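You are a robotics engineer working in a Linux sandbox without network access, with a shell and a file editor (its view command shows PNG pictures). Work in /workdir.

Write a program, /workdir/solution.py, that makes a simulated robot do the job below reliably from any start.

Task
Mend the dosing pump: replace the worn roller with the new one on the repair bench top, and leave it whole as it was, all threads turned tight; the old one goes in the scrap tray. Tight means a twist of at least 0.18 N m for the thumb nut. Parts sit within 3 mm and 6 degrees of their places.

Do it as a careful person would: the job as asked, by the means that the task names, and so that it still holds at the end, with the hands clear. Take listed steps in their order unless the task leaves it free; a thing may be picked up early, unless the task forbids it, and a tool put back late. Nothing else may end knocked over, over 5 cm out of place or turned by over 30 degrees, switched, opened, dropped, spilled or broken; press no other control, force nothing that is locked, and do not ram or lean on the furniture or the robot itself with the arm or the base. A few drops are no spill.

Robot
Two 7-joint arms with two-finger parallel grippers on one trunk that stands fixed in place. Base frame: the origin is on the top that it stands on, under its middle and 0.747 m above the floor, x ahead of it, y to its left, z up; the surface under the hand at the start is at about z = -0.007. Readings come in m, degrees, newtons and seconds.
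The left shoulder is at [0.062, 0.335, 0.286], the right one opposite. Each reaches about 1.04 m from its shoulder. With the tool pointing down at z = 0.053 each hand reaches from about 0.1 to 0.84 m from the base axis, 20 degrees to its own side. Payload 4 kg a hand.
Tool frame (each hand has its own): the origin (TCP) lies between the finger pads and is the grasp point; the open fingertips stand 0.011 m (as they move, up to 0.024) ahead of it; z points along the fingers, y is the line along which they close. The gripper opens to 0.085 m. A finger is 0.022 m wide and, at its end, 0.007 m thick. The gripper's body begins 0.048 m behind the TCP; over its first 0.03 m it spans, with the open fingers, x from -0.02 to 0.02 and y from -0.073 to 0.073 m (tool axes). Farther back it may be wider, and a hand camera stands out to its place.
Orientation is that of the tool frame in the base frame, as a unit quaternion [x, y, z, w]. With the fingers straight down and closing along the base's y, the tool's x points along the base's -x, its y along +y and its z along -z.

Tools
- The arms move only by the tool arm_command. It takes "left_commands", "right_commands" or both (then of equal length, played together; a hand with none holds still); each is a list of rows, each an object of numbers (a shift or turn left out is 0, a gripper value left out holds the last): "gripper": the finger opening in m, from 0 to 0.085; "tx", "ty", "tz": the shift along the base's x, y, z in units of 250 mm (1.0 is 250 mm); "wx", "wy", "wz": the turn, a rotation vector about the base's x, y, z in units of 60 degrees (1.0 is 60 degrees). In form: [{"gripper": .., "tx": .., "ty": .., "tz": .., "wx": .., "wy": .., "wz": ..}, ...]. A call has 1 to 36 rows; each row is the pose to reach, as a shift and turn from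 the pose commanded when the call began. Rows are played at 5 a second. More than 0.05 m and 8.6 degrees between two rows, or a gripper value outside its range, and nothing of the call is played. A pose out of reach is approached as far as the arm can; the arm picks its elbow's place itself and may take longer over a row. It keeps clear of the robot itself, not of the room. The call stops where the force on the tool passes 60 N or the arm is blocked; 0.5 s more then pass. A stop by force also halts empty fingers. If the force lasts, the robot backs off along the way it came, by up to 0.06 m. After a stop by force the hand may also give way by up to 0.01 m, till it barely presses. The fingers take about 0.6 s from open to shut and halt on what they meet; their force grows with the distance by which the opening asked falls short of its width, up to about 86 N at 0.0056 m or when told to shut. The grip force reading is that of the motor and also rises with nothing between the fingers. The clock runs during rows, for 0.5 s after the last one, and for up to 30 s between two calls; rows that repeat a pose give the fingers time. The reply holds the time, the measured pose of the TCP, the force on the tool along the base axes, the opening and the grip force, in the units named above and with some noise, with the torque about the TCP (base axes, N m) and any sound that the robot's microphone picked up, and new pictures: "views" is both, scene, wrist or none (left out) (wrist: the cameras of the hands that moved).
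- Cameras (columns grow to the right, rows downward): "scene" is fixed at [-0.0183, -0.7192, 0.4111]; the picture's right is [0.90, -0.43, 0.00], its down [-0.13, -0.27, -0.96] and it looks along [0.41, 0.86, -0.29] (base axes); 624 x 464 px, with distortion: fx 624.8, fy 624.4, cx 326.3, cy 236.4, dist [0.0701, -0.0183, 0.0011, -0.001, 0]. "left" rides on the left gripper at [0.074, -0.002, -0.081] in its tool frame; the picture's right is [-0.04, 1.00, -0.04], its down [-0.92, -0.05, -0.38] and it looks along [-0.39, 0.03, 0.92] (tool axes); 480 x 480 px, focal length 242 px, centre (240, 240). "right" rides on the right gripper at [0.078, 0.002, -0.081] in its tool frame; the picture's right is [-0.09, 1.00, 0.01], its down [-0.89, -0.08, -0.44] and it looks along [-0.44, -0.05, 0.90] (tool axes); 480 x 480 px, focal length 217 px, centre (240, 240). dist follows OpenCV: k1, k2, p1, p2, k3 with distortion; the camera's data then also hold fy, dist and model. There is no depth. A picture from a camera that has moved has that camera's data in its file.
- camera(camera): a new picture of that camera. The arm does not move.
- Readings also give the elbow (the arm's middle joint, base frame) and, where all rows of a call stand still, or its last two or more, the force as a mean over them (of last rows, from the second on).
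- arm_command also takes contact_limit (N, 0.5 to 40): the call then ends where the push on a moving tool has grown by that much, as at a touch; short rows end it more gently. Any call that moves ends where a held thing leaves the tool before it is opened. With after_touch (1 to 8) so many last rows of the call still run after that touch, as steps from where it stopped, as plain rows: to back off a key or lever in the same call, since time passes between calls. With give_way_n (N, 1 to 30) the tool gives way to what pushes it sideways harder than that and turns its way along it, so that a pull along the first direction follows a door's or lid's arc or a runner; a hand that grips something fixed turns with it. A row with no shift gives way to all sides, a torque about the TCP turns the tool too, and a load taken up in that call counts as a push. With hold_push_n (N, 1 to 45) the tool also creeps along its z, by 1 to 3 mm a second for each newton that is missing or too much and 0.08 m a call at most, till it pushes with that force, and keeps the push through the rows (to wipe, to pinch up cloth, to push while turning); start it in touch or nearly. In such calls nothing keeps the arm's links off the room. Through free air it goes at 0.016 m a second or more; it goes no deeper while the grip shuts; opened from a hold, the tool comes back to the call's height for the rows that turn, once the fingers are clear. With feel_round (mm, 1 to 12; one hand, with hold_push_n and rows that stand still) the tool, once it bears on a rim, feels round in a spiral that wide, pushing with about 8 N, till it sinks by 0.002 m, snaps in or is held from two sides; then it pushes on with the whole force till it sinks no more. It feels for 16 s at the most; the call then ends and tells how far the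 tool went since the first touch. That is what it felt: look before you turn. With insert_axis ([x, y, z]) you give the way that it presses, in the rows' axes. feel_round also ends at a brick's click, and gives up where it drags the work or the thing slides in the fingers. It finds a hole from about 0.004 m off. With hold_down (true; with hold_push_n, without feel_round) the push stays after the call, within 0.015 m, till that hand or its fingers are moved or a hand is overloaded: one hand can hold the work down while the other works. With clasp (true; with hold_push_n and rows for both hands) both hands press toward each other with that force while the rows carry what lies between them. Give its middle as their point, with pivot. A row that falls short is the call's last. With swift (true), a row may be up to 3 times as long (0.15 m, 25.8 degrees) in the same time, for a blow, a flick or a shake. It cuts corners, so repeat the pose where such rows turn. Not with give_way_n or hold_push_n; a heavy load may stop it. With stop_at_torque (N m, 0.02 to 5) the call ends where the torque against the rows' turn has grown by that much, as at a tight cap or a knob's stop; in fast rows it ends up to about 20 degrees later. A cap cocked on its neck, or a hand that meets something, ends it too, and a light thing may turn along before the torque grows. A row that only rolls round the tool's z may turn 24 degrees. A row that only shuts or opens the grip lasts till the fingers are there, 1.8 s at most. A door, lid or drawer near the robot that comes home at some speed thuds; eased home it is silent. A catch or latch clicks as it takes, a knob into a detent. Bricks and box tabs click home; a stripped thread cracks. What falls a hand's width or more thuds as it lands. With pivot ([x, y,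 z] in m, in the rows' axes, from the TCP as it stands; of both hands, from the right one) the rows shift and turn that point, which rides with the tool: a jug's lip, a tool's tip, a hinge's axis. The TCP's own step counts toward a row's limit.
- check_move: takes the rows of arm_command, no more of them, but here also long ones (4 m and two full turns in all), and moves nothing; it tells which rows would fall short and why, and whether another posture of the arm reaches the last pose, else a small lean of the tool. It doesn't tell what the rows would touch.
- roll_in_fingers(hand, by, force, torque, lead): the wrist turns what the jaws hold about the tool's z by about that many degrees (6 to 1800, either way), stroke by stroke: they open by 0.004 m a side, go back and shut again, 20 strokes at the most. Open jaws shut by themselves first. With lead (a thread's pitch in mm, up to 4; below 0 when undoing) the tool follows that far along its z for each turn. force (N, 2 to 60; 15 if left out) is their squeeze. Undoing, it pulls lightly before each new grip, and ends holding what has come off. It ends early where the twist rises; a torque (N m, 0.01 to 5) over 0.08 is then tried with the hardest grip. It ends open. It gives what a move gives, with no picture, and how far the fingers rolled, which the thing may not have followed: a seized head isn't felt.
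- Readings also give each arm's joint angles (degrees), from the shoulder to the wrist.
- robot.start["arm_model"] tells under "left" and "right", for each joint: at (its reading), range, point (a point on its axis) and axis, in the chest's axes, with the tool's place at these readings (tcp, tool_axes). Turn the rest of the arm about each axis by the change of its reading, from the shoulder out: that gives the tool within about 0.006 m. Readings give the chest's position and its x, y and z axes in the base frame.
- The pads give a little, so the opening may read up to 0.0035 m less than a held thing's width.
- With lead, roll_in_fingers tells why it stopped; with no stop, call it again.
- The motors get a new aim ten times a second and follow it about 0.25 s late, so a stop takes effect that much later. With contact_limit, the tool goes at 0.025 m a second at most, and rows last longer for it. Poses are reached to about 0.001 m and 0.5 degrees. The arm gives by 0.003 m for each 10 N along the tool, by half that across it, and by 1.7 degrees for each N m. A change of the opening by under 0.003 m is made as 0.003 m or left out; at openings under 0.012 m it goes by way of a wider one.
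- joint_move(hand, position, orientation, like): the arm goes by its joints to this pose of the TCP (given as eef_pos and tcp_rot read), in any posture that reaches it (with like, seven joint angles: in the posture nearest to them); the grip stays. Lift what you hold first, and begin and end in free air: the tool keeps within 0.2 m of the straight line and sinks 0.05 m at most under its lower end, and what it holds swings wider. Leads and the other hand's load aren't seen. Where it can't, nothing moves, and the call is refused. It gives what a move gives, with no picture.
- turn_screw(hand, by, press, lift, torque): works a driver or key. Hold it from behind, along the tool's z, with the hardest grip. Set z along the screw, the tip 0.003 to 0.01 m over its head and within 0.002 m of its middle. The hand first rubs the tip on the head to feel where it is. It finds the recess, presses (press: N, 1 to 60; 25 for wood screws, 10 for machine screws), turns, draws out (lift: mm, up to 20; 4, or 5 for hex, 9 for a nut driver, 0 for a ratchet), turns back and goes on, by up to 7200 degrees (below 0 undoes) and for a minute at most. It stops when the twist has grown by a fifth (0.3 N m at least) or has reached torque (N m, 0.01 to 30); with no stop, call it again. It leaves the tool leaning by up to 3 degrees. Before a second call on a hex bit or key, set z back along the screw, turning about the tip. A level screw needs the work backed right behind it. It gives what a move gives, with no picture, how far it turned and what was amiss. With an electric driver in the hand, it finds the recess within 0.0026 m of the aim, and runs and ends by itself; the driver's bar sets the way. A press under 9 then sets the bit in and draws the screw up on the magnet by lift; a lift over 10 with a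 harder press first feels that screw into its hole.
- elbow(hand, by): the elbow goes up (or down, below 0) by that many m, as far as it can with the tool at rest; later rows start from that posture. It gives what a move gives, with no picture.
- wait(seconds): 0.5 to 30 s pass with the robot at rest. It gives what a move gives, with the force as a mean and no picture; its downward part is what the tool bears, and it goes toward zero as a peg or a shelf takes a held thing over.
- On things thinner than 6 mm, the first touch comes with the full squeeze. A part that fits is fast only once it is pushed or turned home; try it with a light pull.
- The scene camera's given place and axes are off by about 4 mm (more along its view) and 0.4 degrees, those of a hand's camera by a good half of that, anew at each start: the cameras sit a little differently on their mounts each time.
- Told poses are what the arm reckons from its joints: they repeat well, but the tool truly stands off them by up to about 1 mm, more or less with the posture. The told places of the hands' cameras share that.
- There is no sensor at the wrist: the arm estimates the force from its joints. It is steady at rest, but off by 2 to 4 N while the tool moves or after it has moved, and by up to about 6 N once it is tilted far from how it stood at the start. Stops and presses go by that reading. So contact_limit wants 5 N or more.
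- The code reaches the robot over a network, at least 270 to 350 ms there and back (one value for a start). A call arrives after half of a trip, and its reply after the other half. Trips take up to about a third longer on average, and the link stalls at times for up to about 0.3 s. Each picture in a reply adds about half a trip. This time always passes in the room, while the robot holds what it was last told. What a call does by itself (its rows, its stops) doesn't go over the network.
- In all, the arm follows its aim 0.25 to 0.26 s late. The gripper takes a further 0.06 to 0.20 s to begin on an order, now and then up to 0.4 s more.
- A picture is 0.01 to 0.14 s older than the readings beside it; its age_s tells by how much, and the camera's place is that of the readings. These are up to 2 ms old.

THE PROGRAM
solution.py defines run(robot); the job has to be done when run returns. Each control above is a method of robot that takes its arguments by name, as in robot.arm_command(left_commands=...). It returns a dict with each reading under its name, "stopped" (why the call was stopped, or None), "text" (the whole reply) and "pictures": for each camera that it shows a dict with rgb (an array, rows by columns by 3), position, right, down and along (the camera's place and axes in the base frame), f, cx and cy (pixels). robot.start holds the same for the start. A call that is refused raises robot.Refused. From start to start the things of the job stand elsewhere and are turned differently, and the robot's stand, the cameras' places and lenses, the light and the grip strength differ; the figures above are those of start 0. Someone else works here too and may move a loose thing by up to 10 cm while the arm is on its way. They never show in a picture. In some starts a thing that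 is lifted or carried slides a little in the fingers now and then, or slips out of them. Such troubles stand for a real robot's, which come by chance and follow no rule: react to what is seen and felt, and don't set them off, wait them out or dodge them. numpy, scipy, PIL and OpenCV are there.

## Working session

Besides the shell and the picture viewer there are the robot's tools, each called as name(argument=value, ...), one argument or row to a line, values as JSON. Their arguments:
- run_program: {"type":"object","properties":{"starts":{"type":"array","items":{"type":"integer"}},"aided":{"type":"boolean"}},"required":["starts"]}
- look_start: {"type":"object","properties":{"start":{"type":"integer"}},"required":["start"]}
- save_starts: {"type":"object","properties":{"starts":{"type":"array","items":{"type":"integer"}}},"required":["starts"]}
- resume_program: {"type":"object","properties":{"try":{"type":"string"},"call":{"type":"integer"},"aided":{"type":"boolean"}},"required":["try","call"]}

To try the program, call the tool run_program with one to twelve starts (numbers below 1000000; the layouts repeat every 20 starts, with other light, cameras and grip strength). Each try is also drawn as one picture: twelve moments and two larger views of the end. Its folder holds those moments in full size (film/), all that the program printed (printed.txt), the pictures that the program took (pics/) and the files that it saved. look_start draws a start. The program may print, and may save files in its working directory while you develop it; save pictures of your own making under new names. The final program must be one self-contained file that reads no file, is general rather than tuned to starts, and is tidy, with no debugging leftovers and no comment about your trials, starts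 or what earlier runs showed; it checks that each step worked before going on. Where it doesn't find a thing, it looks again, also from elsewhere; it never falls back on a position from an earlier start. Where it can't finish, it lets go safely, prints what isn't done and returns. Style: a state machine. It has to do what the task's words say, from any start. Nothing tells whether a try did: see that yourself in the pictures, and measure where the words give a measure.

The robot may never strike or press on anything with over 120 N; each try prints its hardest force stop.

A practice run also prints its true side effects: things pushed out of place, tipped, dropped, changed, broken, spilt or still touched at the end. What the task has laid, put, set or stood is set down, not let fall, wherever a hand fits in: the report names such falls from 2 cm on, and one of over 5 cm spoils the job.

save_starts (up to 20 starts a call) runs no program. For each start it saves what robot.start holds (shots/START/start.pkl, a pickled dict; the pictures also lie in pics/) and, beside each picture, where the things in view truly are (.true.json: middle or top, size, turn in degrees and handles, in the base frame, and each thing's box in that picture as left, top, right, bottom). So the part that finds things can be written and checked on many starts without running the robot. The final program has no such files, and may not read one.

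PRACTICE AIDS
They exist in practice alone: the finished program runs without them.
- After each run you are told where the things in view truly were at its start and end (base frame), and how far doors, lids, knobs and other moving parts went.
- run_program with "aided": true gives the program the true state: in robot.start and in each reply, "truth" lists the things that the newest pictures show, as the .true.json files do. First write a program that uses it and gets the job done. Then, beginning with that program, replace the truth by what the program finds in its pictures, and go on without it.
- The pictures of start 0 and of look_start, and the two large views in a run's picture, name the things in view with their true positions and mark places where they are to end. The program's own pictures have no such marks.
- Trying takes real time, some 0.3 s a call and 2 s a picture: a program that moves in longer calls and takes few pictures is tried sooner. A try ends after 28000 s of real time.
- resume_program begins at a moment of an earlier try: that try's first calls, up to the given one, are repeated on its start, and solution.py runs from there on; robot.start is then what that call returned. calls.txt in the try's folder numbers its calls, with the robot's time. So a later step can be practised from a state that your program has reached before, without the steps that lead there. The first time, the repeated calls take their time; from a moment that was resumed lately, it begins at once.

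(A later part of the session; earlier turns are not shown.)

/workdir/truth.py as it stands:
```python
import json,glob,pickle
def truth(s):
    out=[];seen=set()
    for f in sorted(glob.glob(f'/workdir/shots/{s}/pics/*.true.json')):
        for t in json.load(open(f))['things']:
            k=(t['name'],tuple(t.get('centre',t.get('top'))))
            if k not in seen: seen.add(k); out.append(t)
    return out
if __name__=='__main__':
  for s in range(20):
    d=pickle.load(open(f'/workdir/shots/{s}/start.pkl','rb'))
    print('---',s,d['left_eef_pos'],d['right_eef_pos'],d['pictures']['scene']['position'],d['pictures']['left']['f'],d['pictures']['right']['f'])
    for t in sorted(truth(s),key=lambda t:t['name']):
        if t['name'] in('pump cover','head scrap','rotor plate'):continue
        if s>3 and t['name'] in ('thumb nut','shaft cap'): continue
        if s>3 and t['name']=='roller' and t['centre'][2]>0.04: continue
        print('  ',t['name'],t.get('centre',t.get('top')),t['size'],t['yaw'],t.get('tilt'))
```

run_program(
  starts=[200,201,202,203,204,205,206,207,208,209,218,219],
)

```text
start 200: the program ran to its end; ended at 1521 s after 446 calls; force stops 0; side effects: none; picture: runs/054_start200/film.png
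truly, at the start (base frame, m): roller middle [0.412, -0.19, 0.006], turned -104.0 degrees; roller middle [0.304, -0.146, 0.071], turned -84.0 degrees; roller middle [0.299, -0.102, 0.071], turned -84.0 degrees; rotor plate middle [0.282, -0.126, 0.092], turned -84.0 degrees; pump cover middle [0.3, -0.124, 0.093], turned -84.0 degrees; shaft cap middle [0.289, -0.126, 0.108], turned -84.0 degrees; thumb nut middle [0.351, -0.119, 0.092], turned -84.0 degrees; thumb nut middle [0.251, -0.075, 0.094], turned -58.0 degrees; thumb nut middle [0.263, -0.183, 0.092], turned -84.0 degrees; worn roller middle [0.263, -0.128, 0.071], turned -84.0 degrees; head scrap top [0.358, 0.172, -0.003], turned -97.0 degrees; leaflet middle [0.602, -0.06, 0.124], turned -88.0 degrees; pump body middle [0.287, -0.126, 0.052], turned -84.0 degrees; scrap tray middle [0.358, 0.172, 0.008], turned -97.0 degrees
truly, at the end (base frame, m): roller middle [0.265, -0.127, 0.071], turned -123.0 degrees; roller middle [0.305, -0.147, 0.071], turned -86.0 degrees; roller middle [0.302, -0.103, 0.071], turned -86.0 degrees; rotor plate middle [0.284, -0.126, 0.092], turned -87.0 degrees; pump cover middle [0.302, -0.124, 0.093], turned -86.0 degrees; shaft cap middle [0.29, -0.126, 0.108], turned -158.0 degrees; thumb nut middle [0.353, -0.122, 0.092], turned -24.0 degrees; thumb nut middle [0.255, -0.073, 0.092], turned 59.0 degrees; thumb nut middle [0.262, -0.182, 0.092], turned -25.0 degrees; worn roller middle [0.361, 0.176, 0.01], turned -29.0 degrees; head scrap top [0.358, 0.172, -0.003], turned -97.0 degrees; pump body middle [0.289, -0.126, 0.052], turned -86.0 degrees; leaflet middle [0.602, -0.06, 0.124], turned -88.0 degrees; scrap tray middle [0.358, 0.172, 0.008], turned -97.0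 degrees
PICK_UP: the fingers did not get the cover
The pump is mended and the worn roller is scrapped.

start 201: the program ran to its end; ended at 1322 s after 400 calls; force stops 0; side effects: none; picture: runs/054_start201/film.png
truly, at the start (base frame, m): roller middle [0.299, 0.117, 0.005], turned -136.0 degrees; roller middle [0.531, -0.024, 0.069], turned -169.0 degrees; roller middle [0.574, -0.016, 0.069], turned -169.0 degrees; rotor plate middle [0.549, -0.001, 0.089], turned -169.0 degrees; pump cover middle [0.552, -0.019, 0.091], turned -169.0 degrees; shaft cap middle [0.55, -0.007, 0.105], turned -169.0 degrees; thumb nut middle [0.562, -0.068, 0.09], turned -169.0 degrees; thumb nut middle [0.597, 0.033, 0.09], turned -169.0 degrees; thumb nut middle [0.492, 0.013, 0.09], turned -169.0 degrees; worn roller middle [0.546, 0.017, 0.069], turned -169.0 degrees; head scrap top [0.734, 0.018, -0.004], turned -171.0 degrees; leaflet middle [0.455, -0.305, 0.117], turned 178.0 degrees; pump body middle [0.55, -0.006, 0.05], turned -169.0 degrees; scrap tray middle [0.734, 0.018, 0.007], turned -171.0 degrees
truly, at the end (base frame, m): roller middle [0.544, 0.016, 0.069], turned -174.0 degrees; roller middle [0.529, -0.024, 0.069], turned -170.0 degrees; roller middle [0.572, -0.017, 0.069], turned -171.0 degrees; rotor plate middle [0.548, -0.002, 0.089], turned -171.0 degrees; pump cover middle [0.551, -0.02, 0.091], turned -171.0 degrees; shaft cap middle [0.548, -0.008, 0.105], turned 175.0 degrees; thumb nut middle [0.559, -0.069, 0.09], turned 118.0 degrees; thumb nut middle [0.596, 0.031, 0.09], turned 115.0 degrees; thumb nut middle [0.49, 0.014, 0.09], turned 134.0 degrees; worn roller middle [0.74, 0.015, 0.009], turned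 -113.0 degrees; head scrap top [0.735, 0.018, -0.004], turned -171.0 degrees; pump body middle [0.548, -0.006, 0.05], turned -170.0 degrees; leaflet middle [0.495, -0.639, 0.117], turned 15.0 degrees
PICK_UP: the fingers did not get the shaft cap
The pump is mended and the worn roller is scrapped.

start 202: the program ran to its end; ended at 1376 s after 412 calls; force stops 0; side effects: none; picture: runs/054_start202/film.png
truly, at the start (base frame, m): roller middle [0.16, 0.061, 0.008], turned -162.0 degrees; roller middle [0.382, -0.039, 0.078], turned 160.0 degrees; roller middle [0.427, -0.055, 0.078], turned 160.0 degrees; rotor plate middle [0.411, -0.028, 0.1], turned 160.0 degrees; pump cover middle [0.405, -0.046, 0.101], turned 160.0 degrees; shaft cap middle [0.409, -0.034, 0.117], turned 160.0 degrees; thumb nut middle [0.386, -0.098, 0.1], turned 160.0 degrees; thumb nut middle [0.476, -0.022, 0.1], turned 160.0 degrees; thumb nut middle [0.366, 0.018, 0.102], turned -27.0 degrees; worn roller middle [0.418, -0.008, 0.078], turned 160.0 degrees; head scrap top [0.656, -0.007, -0.002], turned -139.0 degrees; leaflet middle [0.406, -0.31, 0.129], turned 176.0 degrees; pump body middle [0.41, -0.033, 0.056], turned 160.0 degrees
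truly, at the end (base frame, m): roller middle [0.417, -0.009, 0.078], turned 159.0 degrees; roller middle [0.38, -0.039, 0.078], turned 161.0 degrees; roller middle [0.425, -0.055, 0.078], turned 160.0 degrees; rotor plate middle [0.409, -0.028, 0.1], turned 160.0 degrees; pump cover middle [0.402, -0.047, 0.101], turned 160.0 degrees; shaft cap middle [0.407, -0.034, 0.117], turned 160.0 degrees; thumb nut middle [0.384, -0.098, 0.1], turned 31.0 degrees; thumb nut middle [0.474, -0.022, 0.1], turned 41.0 degrees; thumb nut middle [0.363, 0.017, 0.1], turned -145.0 degrees; worn roller middle [0.668, -0.016, 0.012], turned -129.0 degrees; head scrap top [0.657, -0.007, -0.002], turned -139.0 degrees; pump body middle [0.408, -0.033, 0.056], turned 160.0 degrees; leaflet middle [0.372, -0.64, 0.129], turned 11.0 degrees; brass piston middle [0.158, -0.859, 0.018], turned -3.0 degrees
The pump is mended and the worn roller is scrapped.

start 203: the program ran to its end; ended at 1293 s after 375 calls; force stops 0; side effects: none; picture: runs/054_start203/film.png
truly, at the start (base frame, m): roller middle [0.446, -0.209, 0.003], turned -161.0 degrees; roller middle [0.319, -0.119, 0.069], turned -78.0 degrees; roller middle [0.309, -0.075, 0.069], turned -78.0 degrees; rotor plate middle [0.295, -0.101, 0.09], turned -78.0 degrees; pump cover middle [0.313, -0.097, 0.092], turned -78.0 degrees; shaft cap middle [0.301, -0.1, 0.107], turned -78.0 degrees; thumb nut middle [0.364, -0.086, 0.091], turned -78.0 degrees; thumb nut middle [0.258, -0.052, 0.092], turned -62.0 degrees; thumb nut middle [0.282, -0.161, 0.091], turned -78.0 degrees; worn roller middle [0.276, -0.105, 0.069], turned -78.0 degrees; head scrap top [0.363, 0.187, -0.006], turned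 -110.0 degrees; leaflet middle [0.599, -0.005, 0.13], turned -81.0 degrees; scrap tray middle [0.363, 0.187, 0.005], turned -110.0 degrees; pump body middle [0.3, -0.1, 0.049], turned -78.0 degrees
truly, at the end (base frame, m): roller middle [0.277, -0.107, 0.069], turned 160.0 degrees; roller middle [0.319, -0.123, 0.069], turned -80.0 degrees; roller middle [0.312, -0.078, 0.069], turned -80.0 degrees; rotor plate middle [0.297, -0.103, 0.09], turned -81.0 degrees; pump cover middle [0.314, -0.1, 0.092], turned -81.0 degrees; shaft cap middle [0.303, -0.102, 0.107], turned -81.0 degrees; thumb nut middle [0.366, -0.092, 0.091], turned 33.0 degrees; thumb nut middle [0.262, -0.052, 0.091], turned 21.0 degrees; thumb nut middle [0.28, -0.162, 0.091], turned 25.0 degrees; worn roller middle [0.367, 0.194, 0.007], turned -21.0 degrees; head scrap top [0.363, 0.187, -0.006], turned -110.0 degrees; pump body middle [0.301, -0.103, 0.049], turned -81.0 degrees; leaflet middle [0.599, -0.005, 0.13], turned -81.0 degrees; scrap tray middle [0.363, 0.187, 0.005], turned -110.0 degrees
The pump is mended and the worn roller is scrapped.

start 204: the program ran to its end; ended at 1434 s after 396 calls; force stops 0; side effects: none; picture: runs/054_start204/film.png
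truly, at the start (base frame, m): roller middle [0.085, -0.101, 0.007], turned 113.0 degrees; roller middle [0.323, -0.126, 0.078], turned -94.0 degrees; roller middle [0.326, -0.078, 0.078], turned -94.0 degrees; rotor plate middle [0.304, -0.1, 0.1], turned -94.0 degrees; pump cover middle [0.324, -0.102, 0.102], turned -94.0 degrees; shaft cap middle [0.311, -0.101, 0.118], turned -94.0 degrees; thumb nut middle [0.379, -0.106, 0.102], turned -177.0 degrees; thumb nut middle [0.281, -0.039, 0.103], turned 166.0 degrees; thumb nut middle [0.273, -0.158, 0.101], turned 51.0 degrees; worn roller middle [0.283, -0.099, 0.078], turned -94.0 degrees; head scrap top [0.195, 0.139, -0.003], turned -56.0 degrees; leaflet middle [0.578, -0.004, 0.121], turned -89.0 degrees; pump body middle [0.309, -0.101, 0.056], turned -94.0 degrees
truly, at the end (base frame, m): roller middle [0.284, -0.099, 0.078], turned 70.0 degrees; roller middle [0.324, -0.126, 0.078], turned -94.0 degrees; roller middle [0.327, -0.078, 0.078], turned -94.0 degrees; rotor plate middle [0.305, -0.101, 0.1], turned -93.0 degrees; pump cover middle [0.325, -0.102, 0.102], turned -94.0 degrees; shaft cap middle [0.311, -0.101, 0.118], turned -94.0 degrees; thumb nut middle [0.38, -0.106, 0.101], turned -168.0 degrees; thumb nut middle [0.281, -0.04, 0.101], turned -176.0 degrees; thumb nut middle [0.273, -0.159, 0.101], turned 62.0 degrees; worn roller middle [0.197, 0.147, 0.011], turned -16.0 degrees; head scrap top [0.195, 0.14, -0.003], turned -56.0 degrees; pump body middle [0.31, -0.101, 0.056], turned -94.0 degrees; leaflet middle [0.578, -0.004, 0.121], turned -89.0 degrees
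The pump is mended and the worn roller is scrapped.

start 205: the program ran to its end; ended at 3508 s after 1239 calls; force stops 0; side effects: none; picture: runs/054_start205/film.png
truly, at the start (base frame, m): roller middle [0.467, -0.093, 0.012], turned 169.0 degrees; roller middle [0.517, 0.037, 0.082], turned -167.0 degrees; roller middle [0.563, 0.048, 0.082], turned -167.0 degrees; rotor plate middle [0.536, 0.063, 0.105], turned -167.0 degrees; pump cover middle [0.54, 0.043, 0.106], turned -167.0 degrees; shaft cap middle [0.537, 0.056, 0.122], turned -167.0 degrees; thumb nut middle [0.552, -0.01, 0.106], turned -110.0 degrees; thumb nut middle [0.587, 0.102, 0.107], turned 72.0 degrees; thumb nut middle [0.472, 0.076, 0.105], turned -167.0 degrees; worn roller middle [0.531, 0.083, 0.082], turned -167.0 degrees; head scrap top [0.733, 0.086, 0.002], turned -164.0 degrees; leaflet middle [0.471, -0.252, 0.141], turned 177.0 degrees; pump body middle [0.537, 0.057, 0.061], turned -167.0 degrees
truly, at the end (base frame, m): roller middle [0.532, 0.082, 0.082], turned 119.0 degrees; roller middle [0.517, 0.037, 0.082], turned -167.0 degrees; roller middle [0.564, 0.047, 0.082], turned -167.0 degrees; rotor plate middle [0.537, 0.062, 0.105], turned -167.0 degrees; pump cover middle [0.54, 0.044, 0.106], turned -167.0 degrees; shaft cap middle [0.537, 0.056, 0.122], turned -167.0 degrees; thumb nut middle [0.552, -0.01, 0.105], turned -41.0 degrees; thumb nut middle [0.587, 0.102, 0.105], turned 147.0 degrees; thumb nut middle [0.473, 0.076, 0.105], turned 148.0 degrees; worn roller middle [0.742, 0.082, 0.016], turned -110.0 degrees; head scrap top [0.733, 0.086, 0.002], turned -164.0 degrees; pump body middle [0.537, 0.057, 0.061], turned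 -167.0 degrees
PICK_UP: the fingers did not get the rotor plate
SEEK: the thumb nut is not to be seen
SEEK: the left arm stopped on its way: out of reach
SEEK: the thumb nut is not to be seen
SEEK: the thumb nut is not to be seen
SEEK: the thumb nut is not to be seen
SEEK: the thumb nut is not to be seen
SEEK: the thumb nut is not to be seen
The pump is mended and the worn roller is scrapped.

start 206: the program ran to its end; ended at 1348 s after 384 calls; force stops 0; side effects: none; picture: runs/054_start206/film.png
truly, at the start (base frame, m): roller middle [0.387, 0.017, 0.01], turned -33.0 degrees; roller middle [0.513, -0.005, 0.081], turned -172.0 degrees; roller middle [0.56, 0.002, 0.081], turned -172.0 degrees; rotor plate middle [0.534, 0.019, 0.103], turned -172.0 degrees; pump cover middle [0.536, 0.0, 0.105], turned -172.0 degrees; shaft cap middle [0.535, 0.013, 0.12], turned -172.0 degrees; thumb nut middle [0.544, -0.055, 0.103], turned -172.0 degrees; thumb nut middle [0.589, 0.055, 0.104], turned 157.0 degrees; thumb nut middle [0.471, 0.038, 0.104], turned 42.0 degrees; worn roller middle [0.531, 0.04, 0.081], turned -172.0 degrees; head scrap top [0.795, 0.021, 0.0], turned 154.0 degrees; leaflet middle [0.406, -0.245, 0.123], turned -170.0 degrees; pump body middle [0.534, 0.014, 0.059], turned -172.0 degrees
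truly, at the end (base frame, m): roller middle [0.529, 0.04, 0.081], turned -73.0 degrees; roller middle [0.509, -0.003, 0.081], turned -175.0 degrees; roller middle [0.557, 0.001, 0.081], turned -175.0 degrees; rotor plate middle [0.531, 0.019, 0.103], turned -175.0 degrees; pump cover middle [0.532, -0.001, 0.105], turned -175.0 degrees; shaft cap middle [0.532, 0.013, 0.12], turned -175.0 degrees; thumb nut middle [0.538, -0.056, 0.103], turned 163.0 degrees; thumb nut middle [0.588, 0.052, 0.103], turned 130.0 degrees; thumb nut middle [0.47, 0.041, 0.103], turned 14.0 degrees; worn roller middle [0.807, 0.013, 0.014], turned -131.0 degrees; head scrap top [0.796, 0.02, 0.0], turned 154.0 degrees; pump body middle [0.531, 0.014, 0.059], turned -175.0 degrees; brass piston middle [0.272, -0.848, 0.018], turned -2.0 degrees
The pump is mended and the worn roller is scrapped.

start 207: the program ran to its end; ended at 1295 s after 377 calls; force stops 0; side effects: none; picture: runs/054_start207/film.png
truly, at the start (base frame, m): roller middle [0.352, 0.06, 0.008], turned -128.0 degrees; roller middle [0.485, -0.025, 0.071], turned -170.0 degrees; roller middle [0.527, -0.018, 0.071], turned -170.0 degrees; rotor plate middle [0.503, -0.003, 0.091], turned -170.0 degrees; pump cover middle [0.506, -0.02, 0.093], turned -170.0 degrees; shaft cap middle [0.504, -0.009, 0.107], turned -170.0 degrees; thumb nut middle [0.514, -0.069, 0.092], turned -170.0 degrees; thumb nut middle [0.551, 0.03, 0.092], turned -170.0 degrees; thumb nut middle [0.447, 0.012, 0.093], turned -27.0 degrees; worn roller middle [0.5, 0.015, 0.071], turned -170.0 degrees; head scrap top [0.695, 0.062, 0.0], turned -169.0 degrees; leaflet middle [0.395, -0.279, 0.122], turned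 -170.0 degrees; pump body middle [0.504, -0.008, 0.052], turned -170.0 degrees; leaflet middle [0.544, -0.59, 0.122], turned -26.0 degrees
truly, at the end (base frame, m): roller middle [0.5, 0.015, 0.071], turned -164.0 degrees; roller middle [0.485, -0.025, 0.071], turned -170.0 degrees; roller middle [0.527, -0.018, 0.071], turned -170.0 degrees; rotor plate middle [0.503, -0.004, 0.091], turned -171.0 degrees; pump cover middle [0.506, -0.02, 0.093], turned -170.0 degrees; shaft cap middle [0.504, -0.009, 0.107], turned -170.0 degrees; thumb nut middle [0.514, -0.069, 0.092], turned -61.0 degrees; thumb nut middle [0.551, 0.03, 0.092], turned -64.0 degrees; thumb nut middle [0.447, 0.012, 0.092], turned 93.0 degrees; worn roller middle [0.7, 0.06, 0.012], turned -114.0 degrees; head scrap top [0.695, 0.062, 0.0], turned -169.0 degrees; pump body middle [0.504, -0.008, 0.052], turned -170.0 degrees; brass piston middle [0.247, -0.83, 0.02], turned -3.0 degrees
The pump is mended and the worn roller is scrapped.

start 208: the program ran to its end; ended at 1353 s after 385 calls; force stops 0; side effects: none; picture: runs/054_start208/film.png
truly, at the start (base frame, m): roller middle [0.593, -0.021, 0.008], turned 143.0 degrees; roller middle [0.502, -0.004, 0.07], turned -9.0 degrees; roller middle [0.46, 0.003, 0.07], turned -9.0 degrees; rotor plate middle [0.478, -0.019, 0.09], turned -9.0 degrees; pump cover middle [0.481, -0.002, 0.091], turned -9.0 degrees; shaft cap middle [0.479, -0.013, 0.105], turned -9.0 degrees; thumb nut middle [0.489, 0.047, 0.09], turned -9.0 degrees; thumb nut middle [0.423, -0.034, 0.091], turned -125.0 degrees; thumb nut middle [0.526, -0.051, 0.091], turned 140.0 degrees; worn roller middle [0.475, -0.037, 0.07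], turned -9.0 degrees; head scrap top [0.31, -0.15, -0.001], turned -37.0 degrees; leaflet middle [0.456, 0.218, 0.135], turned 9.0 degrees; pump body middle [0.479, -0.014, 0.051], turned -9.0 degrees; scrap tray middle [0.31, -0.15, 0.01], turned -37.0 degrees
truly, at the end (base frame, m): roller middle [0.476, -0.037, 0.07], turned -167.0 degrees; roller middle [0.502, -0.004, 0.07], turned -9.0 degrees; roller middle [0.46, 0.003, 0.07], turned -9.0 degrees; rotor plate middle [0.479, -0.019, 0.09], turned -9.0 degrees; pump cover middle [0.482, -0.003, 0.091], turned -9.0 degrees; shaft cap middle [0.479, -0.013, 0.105], turned -9.0 degrees; thumb nut middle [0.489, 0.047, 0.09], turned -104.0 degrees; thumb nut middle [0.423, -0.034, 0.09], turned 144.0 degrees; thumb nut middle [0.526, -0.051, 0.09], turned 52.0 degrees; worn roller middle [0.314, -0.153, 0.012], turned -125.0 degrees; head scrap top [0.31, -0.15, -0.001], turned -37.0 degrees; pump body middle [0.479, -0.014, 0.051], turned -9.0 degrees; scrap tray middle [0.31, -0.15, 0.01], turned -37.0 degrees; leaflet middle [0.472, 0.625, 0.135], turned -163.0 degrees; leaflet middle [0.456, 0.218, 0.135], turned 9.0 degrees
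The pump is mended and the worn roller is scrapped.

start 209: the program ran to its end; ended at 1345 s after 399 calls; force stops 0; side effects: none; picture: runs/054_start209/film.png
truly, at the start (base frame, m): roller middle [0.465, -0.151, 0.007], turned 72.0 degrees; roller middle [0.531, 0.018, 0.073], turned 169.0 degrees; roller middle [0.575, 0.009, 0.073], turned 169.0 degrees; rotor plate middle [0.557, 0.033, 0.094], turned 169.0 degrees; pump cover middle [0.553, 0.015, 0.095], turned 169.0 degrees; shaft cap middle [0.555, 0.027, 0.11], turned 169.0 degrees; thumb nut middle [0.543, -0.036, 0.094], turned 169.0 degrees; thumb nut middle [0.616, 0.047, 0.095], turned 33.0 degrees; thumb nut middle [0.508, 0.068, 0.094], turned 169.0 degrees; worn roller middle [0.56, 0.052, 0.073], turned 169.0 degrees; head scrap top [0.749, -0.069, -0.002], turned 160.0 degrees; leaflet middle [0.532, -0.307, 0.132], turned -177.0 degrees; pump body middle [0.556, 0.028, 0.053], turned 169.0 degrees
truly, at the end (base frame, m): roller middle [0.561, 0.048, 0.073], turned -3.0 degrees; roller middle [0.53, 0.016, 0.073], turned 166.0 degrees; roller middle [0.573, 0.005, 0.073], turned 166.0 degrees; rotor plate middle [0.556, 0.029, 0.094], turned 165.0 degrees; pump cover middle [0.551, 0.011, 0.095], turned 166.0 degrees; shaft cap middle [0.554, 0.023, 0.11], turned 165.0 degrees; thumb nut middle [0.539, -0.039, 0.094], turned 130.0 degrees; thumb nut middle [0.616, 0.04, 0.094], turned -3.0 degrees; thumb nut middle [0.509, 0.067, 0.094], turned 115.0 degrees; worn roller middle [0.756, -0.074, 0.011], turned -120.0 degrees; head scrap top [0.749, -0.069, -0.002], turned 160.0 degrees; pump body middle [0.555, 0.024, 0.053], turned 166.0 degrees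; brass piston middle [0.274, -0.839, 0.016], turned -3.0 degrees
PICK_UP: the fingers did not get the new roller
The pump is mended and the worn roller is scrapped.

start 218: the program ran to its end; ended at 1432 s after 401 calls; force stops 0; side effects: none; picture: runs/054_start218/film.png
truly, at the start (base frame, m): roller middle [0.66, -0.069, 0.007], turned 27.0 degrees; roller middle [0.525, 0.009, 0.075], turned -15.0 degrees; roller middle [0.48, 0.021, 0.075], turned -15.0 degrees; rotor plate middle [0.498, -0.004, 0.096], turned -15.0 degrees; pump cover middle [0.503, 0.014, 0.098], turned -15.0 degrees; shaft cap middle [0.499, 0.002, 0.113], turned -15.0 degrees; thumb nut middle [0.517, 0.066, 0.097], turned -15.0 degrees; thumb nut middle [0.435, -0.015, 0.098], turned -110.0 degrees; thumb nut middle [0.546, -0.045, 0.097], turned -15.0 degrees; worn roller middle [0.492, -0.024, 0.075], turned -15.0 degrees; head scrap top [0.275, -0.055, -0.003], turned 55.0 degrees; leaflet middle [0.578, 0.304, 0.125], turned -10.0 degrees; pump body middle [0.499, 0.001, 0.054], turned -15.0 degrees; scrap tray middle [0.275, -0.055, 0.008], turned 55.0 degrees
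truly, at the end (base frame, m): roller middle [0.493, -0.023, 0.075], turned 79.0 degrees; roller middle [0.526, 0.009, 0.075], turned -15.0 degrees; roller middle [0.481, 0.021, 0.075], turned -15.0 degrees; rotor plate middle [0.499, -0.004, 0.096], turned -15.0 degrees; pump cover middle [0.504, 0.015, 0.098], turned -15.0 degrees; shaft cap middle [0.5, 0.002, 0.113], turned -15.0 degrees; thumb nut middle [0.517, 0.066, 0.097], turned -18.0 degrees; thumb nut middle [0.436, -0.015, 0.097], turned -116.0 degrees; thumb nut middle [0.546, -0.045, 0.097], turned -26.0 degrees; worn roller middle [0.282, -0.056, 0.011], turned -83.0 degrees; head scrap top [0.275, -0.055, -0.003], turned 55.0 degrees; pump body middle [0.499, 0.001, 0.054], turned -15.0 degrees; leaflet middle [0.392, 0.61, 0.125], turned -164.0 degrees; scrap tray middle [0.275, -0.055, 0.008], turned 55.0 degrees
The pump is mended and the worn roller is scrapped.

start 219: the program ran to its end; ended at 1467 s after 452 calls; force stops 0; side effects: none; picture: runs/054_start219/film.png
truly, at the start (base frame, m): roller middle [0.791, -0.01, 0.004], turned 72.0 degrees; roller middle [0.531, -0.027, 0.067], turned -18.0 degrees; roller middle [0.49, -0.014, 0.067], turned -18.0 degrees; rotor plate middle [0.505, -0.038, 0.088], turned -18.0 degrees; pump cover middle [0.51, -0.021, 0.089], turned -18.0 degrees; shaft cap middle [0.507, -0.033, 0.103], turned -18.0 degrees; thumb nut middle [0.525, 0.026, 0.088], turned -18.0 degrees; thumb nut middle [0.446, -0.046, 0.088], turned -18.0 degrees; thumb nut middle [0.548, -0.078, 0.088], turned -18.0 degrees; worn roller middle [0.499, -0.056, 0.067], turned -18.0 degrees; head scrap top [0.291, -0.003, -0.005], turned 33.0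 degrees; leaflet middle [0.472, 0.223, 0.119], turned -7.0 degrees; pump body middle [0.506, -0.034, 0.048], turned -18.0 degrees; scrap tray middle [0.291, -0.003, 0.006], turned 33.0 degrees
truly, at the end (base frame, m): roller middle [0.498, -0.058, 0.067], turned 112.0 degrees; roller middle [0.53, -0.029, 0.067], turned -18.0 degrees; roller middle [0.489, -0.015, 0.067], turned -19.0 degrees; rotor plate middle [0.504, -0.04, 0.088], turned -18.0 degrees; pump cover middle [0.51, -0.022, 0.089], turned -18.0 degrees; shaft cap middle [0.506, -0.034, 0.103], turned -14.0 degrees; thumb nut middle [0.525, 0.025, 0.088], turned 52.0 degrees; thumb nut middle [0.445, -0.047, 0.088], turned 27.0 degrees; thumb nut middle [0.547, -0.08, 0.088], turned 28.0 degrees; worn roller middle [0.293, 0.0, 0.008], turned -34.0 degrees; head scrap top [0.291, -0.003, -0.005], turned 33.0 degrees; pump body middle [0.505, -0.035, 0.048], turned -18.0 degrees; scrap tray middle [0.291, -0.003, 0.006], turned 33.0 degrees; leaflet middle [0.473, 0.581, 0.119], turned 178.0 degrees; leaflet middle [0.472, 0.223, 0.119], turned -7.0 degrees
PICK_UP: the fingers did not get the new roller
The pump is mended and the worn roller is scrapped.
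```

View /workdir/runs/054_start205/film.png

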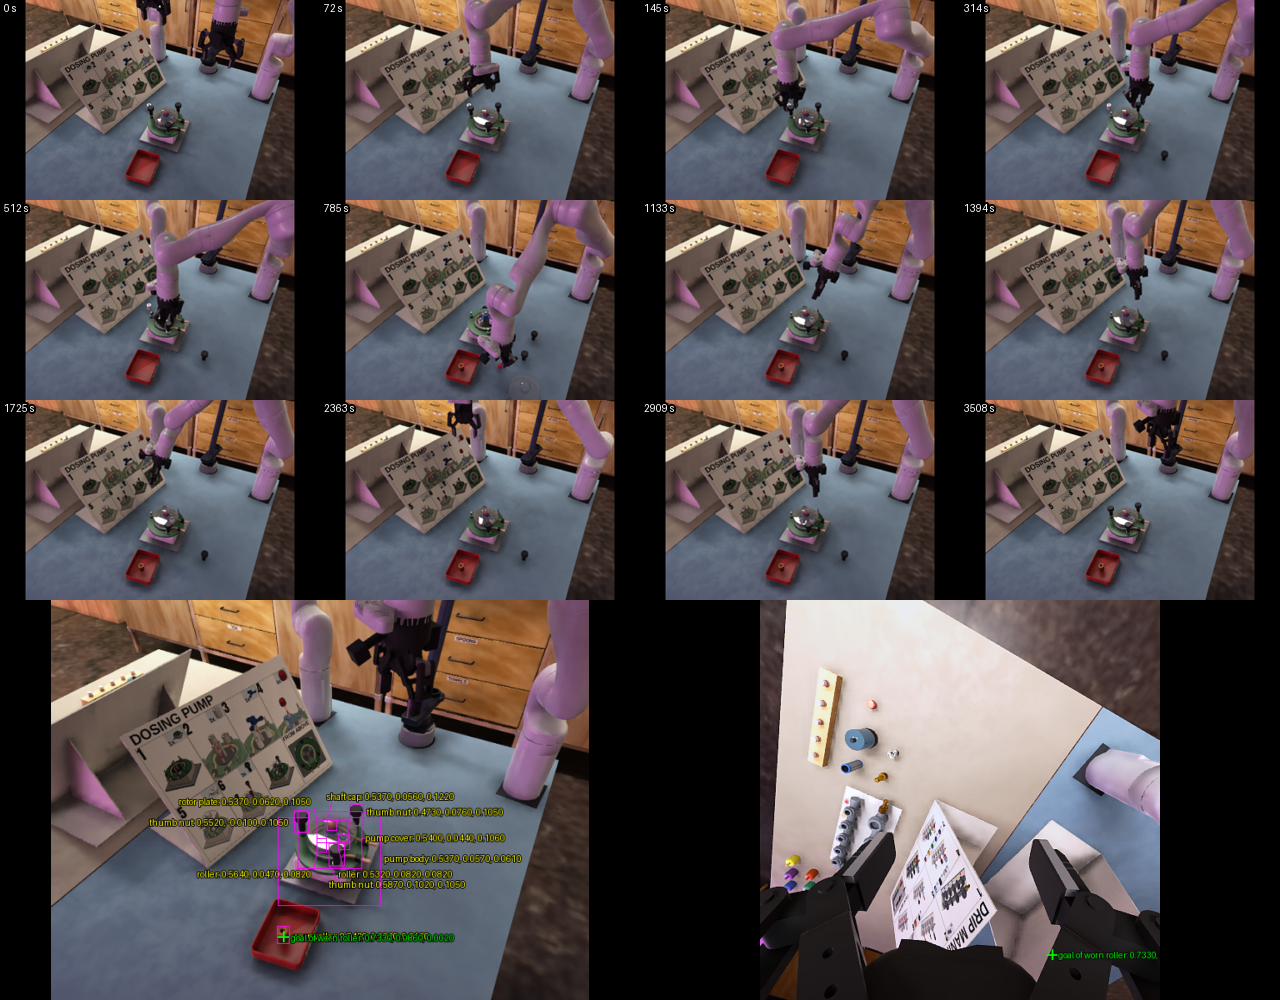

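```bash
cd /workdir && ls runs/054_start205 runs/054_start205/pics | head -30; ls runs/054_start205/pics | wc -l; sed -n '300,420p' runs/054_start205/calls.txt | cut -c1-110 | grep -n -E "camera|roll" | head -50; cat mont.py; cat dev/dv.py
```

```text
runs/054_start205:
calls.txt
film
film.png
pics
printed.txt
solution.py

runs/054_start205/pics:
000_left.json
000_left.png
000_right.json
000_right.png
000_scene.json
000_scene.png
008_left.json
008_left.png
010_right.json
010_right.png
014_left.json
014_left.png
017_left.json
017_left.png
019_left.json
019_left.png
022_left.json
022_left.png
025_left.json
025_left.png
028_left.json
910
4:303 888.5 s camera
17:316 1014.5 s roll_in_fingers
24:323 1043.2 s roll_in_fingers
28:327 1049.6 s camera
30:329 1053.0 s camera
32:331 1058.0 s camera
34:333 1062.4 s camera
36:335 1066.8 s camera
38:337 1071.6 s camera
40:339 1075.3 s camera
42:341 1079.3 s camera
44:343 1087.6 s camera
46:345 1091.7 s camera
48:347 1096.4 s camera
50:349 1104.9 s camera
52:351 1109.0 s camera
54:353 1113.0 s camera
56:355 1118.7 s camera
58:357 1123.0 s camera
60:359 1127.2 s camera
62:361 1133.0 s camera
64:363 1135.9 s camera
66:365 1139.9 s camera
69:368 1153.3 s camera
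71:370 1155.6 s camera
73:372 1162.1 s camera
75:374 1168.4 s camera
77:376 1170.3 s camera
79:378 1175.1 s camera
84:383 1192.8 s camera
86:385 1197.0 s camera
88:387 1201.4 s camera
90:389 1206.0 s camera
92:391 1210.1 s camera
94:393 1214.1 s camera
96:395 1221.5 s camera
98:397 1225.6 s camera
100:399 1229.7 s camera
102:401 1238.3 s camera
104:403 1242.5 s camera
106:405 1246.7 s camera
108:407 1253.8 s camera
110:409 1256.8 s camera
112:411 1259.8 s camera
114:413 1265.8 s camera
116:415 1269.9 s camera
118:417 1274.0 s camera
120:419 1281.5 s camera
import sys
from PIL import Image, ImageDraw
# usage: mont.py out cols size [crop=l,t,r,b] files...
out,cols,size=sys.argv[1],int(sys.argv[2]),int(sys.argv[3]);fs=sys.argv[4:];crop=None
if fs[0].startswith('crop='): crop=tuple(map(int,fs[0][5:].split(',')));fs=fs[1:]
ims=[]
for f in fs:
    m=Image.open(f).convert('RGB')
    if crop:m=m.crop(crop)
    m=m.resize((size,int(size*m.size[1]/m.size[0])),Image.BICUBIC if size>m.size[0] else Image.LANCZOS)
    ImageDraw.Draw(m).text((3,3),f.replace('runs/','').replace('pics/','')[-34:-4],fill=(255,255,0));ims.append(m)
h=max(m.size[1] for m in ims)
M=Image.new('RGB',(cols*size,h*((len(ims)+cols-1)//cols)))
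for i,m in enumerate(ims):M.paste(m,(i%cols*size,i//cols*h))
M.save(out)
import sys,glob,json,pickle,re,time
sys.path.insert(0,'/workdir')
exec(''.join(open(f).read() for f in sorted(glob.glob('/workdir/src/*.py'))))
from truth import truth
np.set_printoptions(precision=2,suppress=True,linewidth=200)
def startof(run): return int(re.search(r'start(\d+)',run).group(1))
def loadpic(f):
    p=json.load(open(f[:-4]+'.json'));p['rgb']=cv2.imread(f)[:,:,::-1].copy();return p
def camtool(s,h):
    if not glob.glob(f'/workdir/shots/{s}/start.pkl'): s=0
    d=pickle.load(open(f'/workdir/shots/{s}/start.pkl','rb'));p=d['pictures'][h]
    return Pose(p['position'],Rot.from_matrix(np.c_[p['right'],p['down'],p['along']])).inverse()*Pose(d[h+'_eef_pos'],Rot.from_quat(d[h+'_tcp_rot']))
def loadview(f,mount=None,opening=0.085):
    p=loadpic(f);h=f.split('_')[-1][:-4]
    if h=='scene':return View(p)
    tool=Pose(p['position'],Rot.from_matrix(np.c_[p['right'],p['down'],p['along']]))*camtool(startof(f),h)
    v=View(p,mount,tool,opening);v.file=f;return v
def truepump(s):
    T=truth(s%20);b=[t for t in T if t['name']=='pump body'][0]
    P=np.array([t['centre'] for t in T if t['name']=='thumb nut']);c=P.mean(0)
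    return Pose([c[0],c[1],b['foot_top_z'][0]],turn(b['yaw']-90),(b['size'][0]+b['size'][1])/0.337)
def draw(v,things,half=None,size=500,mask=False):
    pts=[v.project(t[0](contour(v,t[0],t[1],[u[:2] for u in things[:i]])[0])) for i,t in enumerate(things) if t[2]]
    pts=np.vstack(pts);c=(pts.min(0)+pts.max(0))/2 if len(pts) else np.array([240,240]);half=half or (np.ptp(pts,axis=0).max()/2+8 if len(pts) else 240)
    S=size/2/half;M=np.array([[S,0,size/2-S*c[0]],[0,S,size/2-S*c[1]]])
    rgb=v.rgb.copy()
    if mask: rgb[...,0]+=70*(1-v.maps['open'])
    im=np.ascontiguousarray(cv2.warpAffine(rgb,M,(size,size),flags=cv2.INTER_CUBIC).clip(0,255).astype(np.uint8)[:,:,::-1])
    for u in pts@M[:,:2].T+M[:,2]: cv2.circle(im,(int(round(u[0])),int(round(u[1]))),1 if S>3 else 0,(0,255,255),-1)
    return im
def sheet(ims,cols,out='/workdir/pics/m.png'):
    ims=list(ims)+[np.zeros_like(ims[0])]*(-len(ims)%cols)
    cv2.imwrite(out,np.vstack([np.hstack(ims[i:i+cols]) for i in range(0,len(ims),cols)]))
def crop(v,p,r,size=380):
    p=np.array(p);c=v.project(p);half=r*v.focal[0]/np.linalg.norm(p-v.position);S=size/2/half;M=np.array([[S,0,size/2-S*c[0]],[0,S,size/2-S*c[1]]])
    return np.ascontiguousarray(cv2.warpAffine(v.rgb,M,(size,size),flags=cv2.INTER_CUBIC).clip(0,255).astype(np.uint8)[:,:,::-1])
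def pic(run,n,mount=None,opening=0.085): return loadview(glob.glob(f'/workdir/runs/{run}/pics/{n:03d}_*.png')[0],mount,opening)
def things(s):
    T=[];seen=set();s%=20
    for k in (s,s+20,s+1000,s+50000):
        for t in truth(k):
            key=(t['name'],tuple(np.round(t.get('centre',t.get('top'))[:2],2)))
            if key not in seen: seen.add(key);T.append(t)
    return T
_sp=open('/workdir/dev/spy.py').read()
exec(_sp[_sp.index('def _p('):_sp.index('SAVED=None')]);exec(re.search(r'TN=.*',_sp).group(0))
def mm(v): return '['+' '.join('%.1f'%(x*1000) for x in np.ravel(v))+']'
def pkls(f):
    out=[];f=open(f,'rb')
    try:
        while True: out.append(pickle.load(f))
    except EOFError: return out
class Rec:
    def __init__(s,run):
        s.run=run;s.V=pkls(f'/workdir/runs/{run}/views.pkl');s.S=pkls(f'/workdir/runs/{run}/states.pkl')
        fs=[f for f in sorted(glob.glob(f'/workdir/runs/{run}/pics/*.png'),key=lambda f:int(f.split('/')[-1].split('_')[0])) if '/000_' not in f and 'scene' not in f]
        P=[np.array(json.load(open(f[:-4]+'.json'))['position']) for f in fs];i=0
        for d in s.V:
            while np.linalg.norm(_u(d['tool']).inverse()(P[i])-(0.076,0,-0.081))>0.02:i+=1
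            d['file']=fs[i];i+=1
    def view(s,i): d=s.V[i];return View(loadpic(d['file']),np.array(s.V[max(i,min(11,len(s.V)-1))]['mount']) if d['hand']==s.S[0]['hand'] else None,_u(d['tool']),d['opening'])
    def job(s,i):
        d=s.V[i];R=type('R',(),dict(start=pickle.load(open('/workdir/shots/0/start.pkl','rb')),Refused=Exception))();job=Job(R);restore(job,R,dict([x for x in s.S if x['n']<=d['n']][-1],parts=d['parts'],pump=d['pump']));job.part=job.parts[d['part']];return job
    def groups(s,who):
        """first index of each run of three views taken by who"""
        out=[];i=0
        while i<len(s.V)-2:
            w=[x for x in s.V[i]['who'] if x in('examine','find','stands','see_pump','see_tray','inspect')]
            if w and w[-1]==who: out.append(i);i+=3 if who in('examine','find','inspect') else 1
            else:i+=1
        return out
    def true(s,i,job):
        p=job.part;T=[t for d in s.V[i:i+3] for t in d['truth'] if t['name']==TN[p.kind.name]]
        return [t for t in T if all(np.linalg.norm(np.array(t['centre'])-pose(p.kind.height/2*UP))>0.012 for o,pose in job.standing(p) if o.kind is p.kind)][:1]
```

```bash
cd /workdir && python3 mont.py pics/m.png 4 400 runs/054_start205/pics/{329,331,333,335,337,339,341,345}_left.png; tail -95 runs/054_start205/calls.txt | grep -E "camera|roll" | tr '\n' ';'
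```

```text
1145 3079.2 s camera;1156 3112.0 s camera;1158 3115.6 s camera;1160 3119.3 s camera;1171 3140.0 s camera;1184 3263.9 s roll_in_fingers;1191 3294.4 s roll_in_fingers;1195 3300.2 s camera;1197 3303.6 s camera;1208 3325.6 s camera;1221 3454.5 s roll_in_fingers;1228 3481.8 s roll_in_fingers;1232 3489.6 s camera;1234 3494.0 s camera;1236 3498.5 s camera;1238 3502.9 s camera;Traceback (most recent call last):
  File "/workdir/mont.py", line 8, in <module>
    m=Image.open(f).convert('RGB')
      ~~~~~~~~~~^^^
    fp = builtins.open(filename, "rb")
FileNotFoundError: [Errno 2] No such file or directory: 'runs/054_start205/pics/329_left.png'
```

View /workdir/pics/m.png

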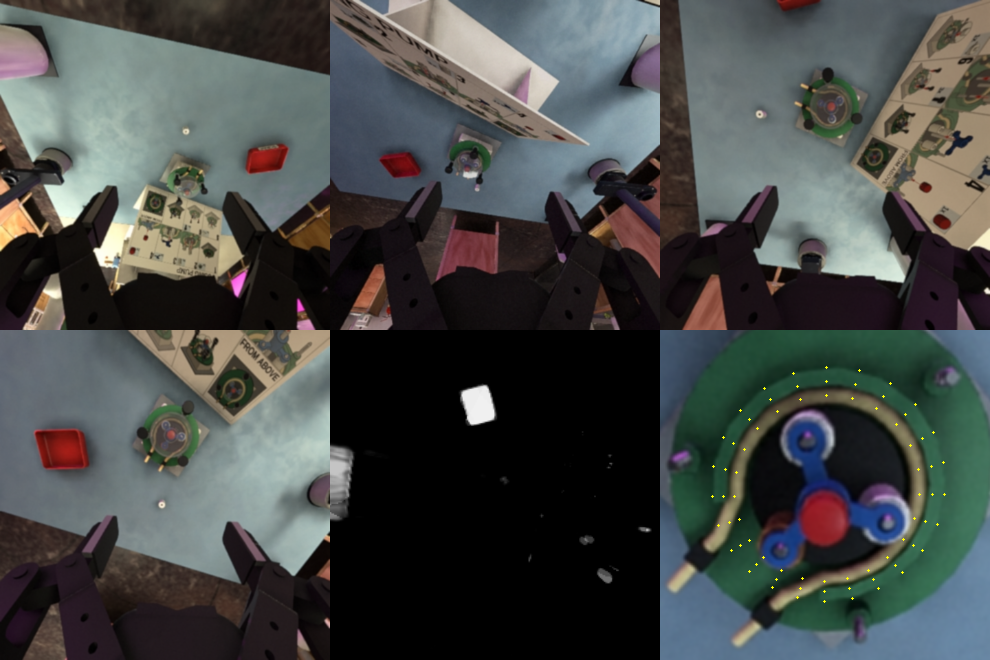

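```bash
cd /workdir && F=$(ls runs/054_start205/pics/3[2-4]?_left.png | head -12); echo $F | sed 's#runs/054_start205/pics/##g'; python3 mont.py pics/m2.png 4 360 $F
```

```text
320_left.png 331_left.png 337_left.png 349_left.png
```

View /workdir/pics/m2.png

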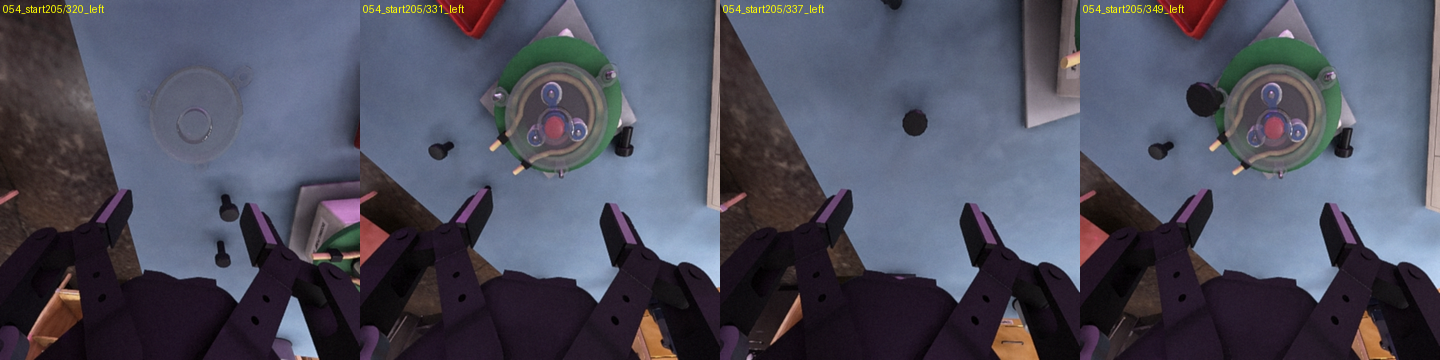

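```bash
cd /workdir && F=$(ls runs/054_start205/pics/???_left.png | awk -F/ '{n=substr($4,1,3)+0} n>45 && n<235'); echo $F | wc -w; python3 mont.py pics/m2.png 6 260 $F
```

```text
19
```

View /workdir/pics/m2.png

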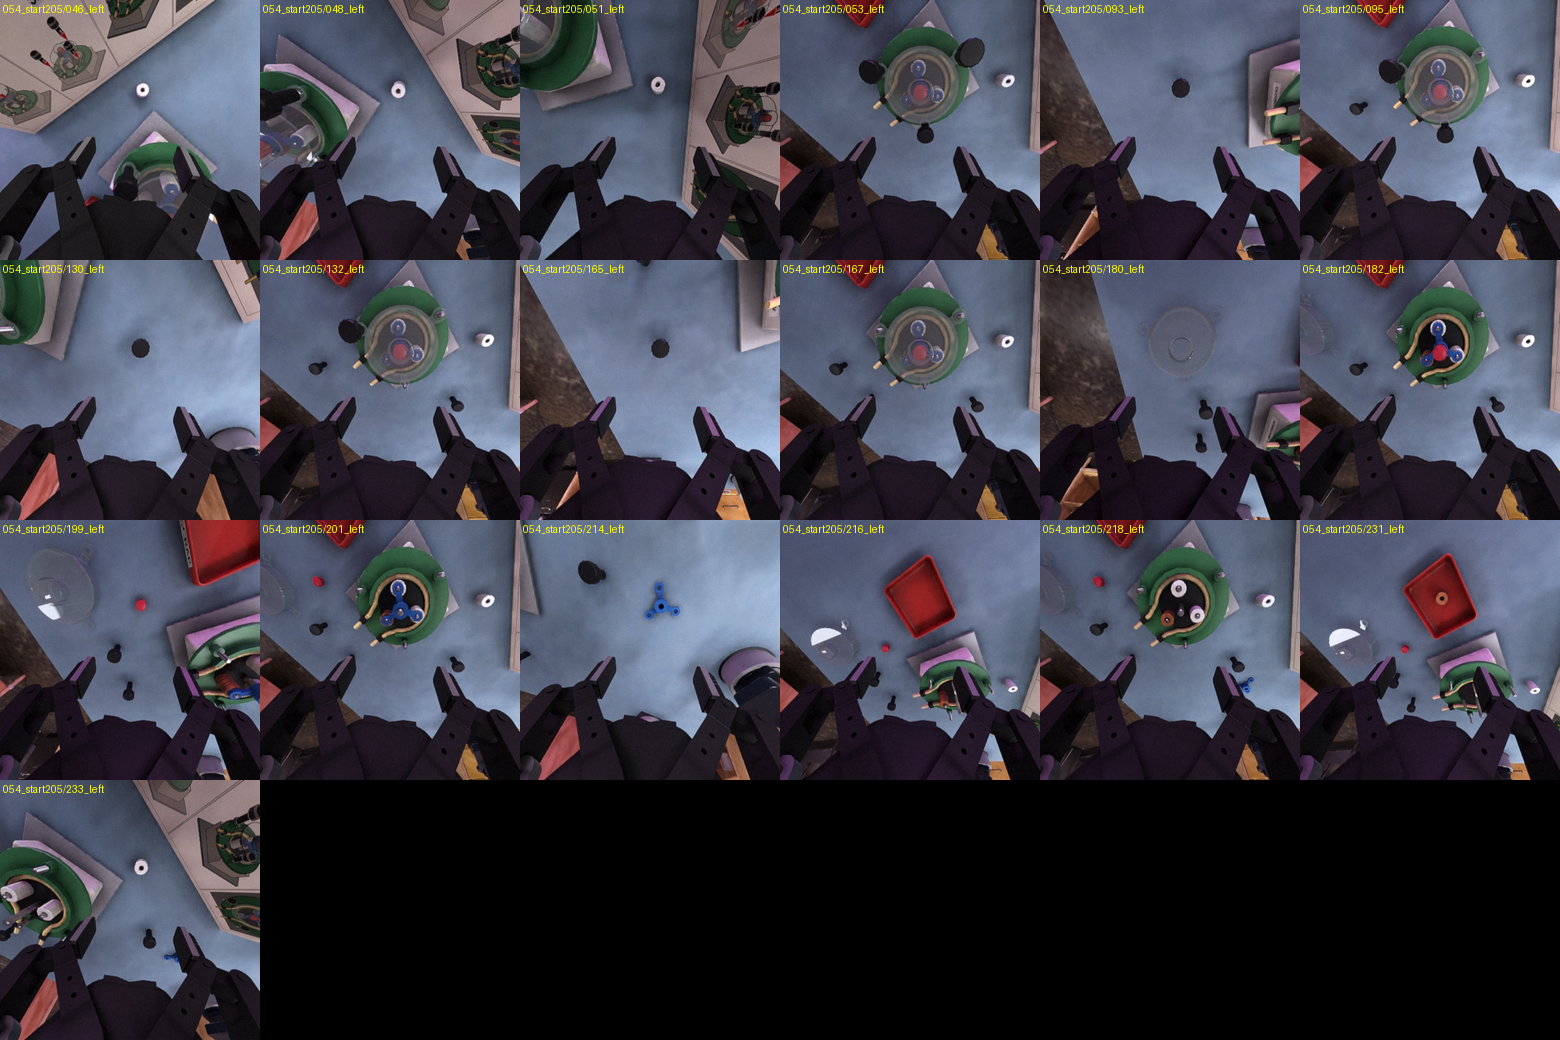

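```bash
cd /workdir && F=$(ls runs/054_start205/pics/???_left.png | awk -F/ '{n=substr($4,1,3)+0} n>235 && n<305'); echo $F | wc -w; python3 mont.py pics/m2.png 5 300 $F; G=$(ls runs/054_start205/pics/???_left.png | awk -F/ '{n=substr($4,1,3)+0} n>360' | head -30);  python3 mont.py pics/m3.png 6 250 $G
```

```text
13
```

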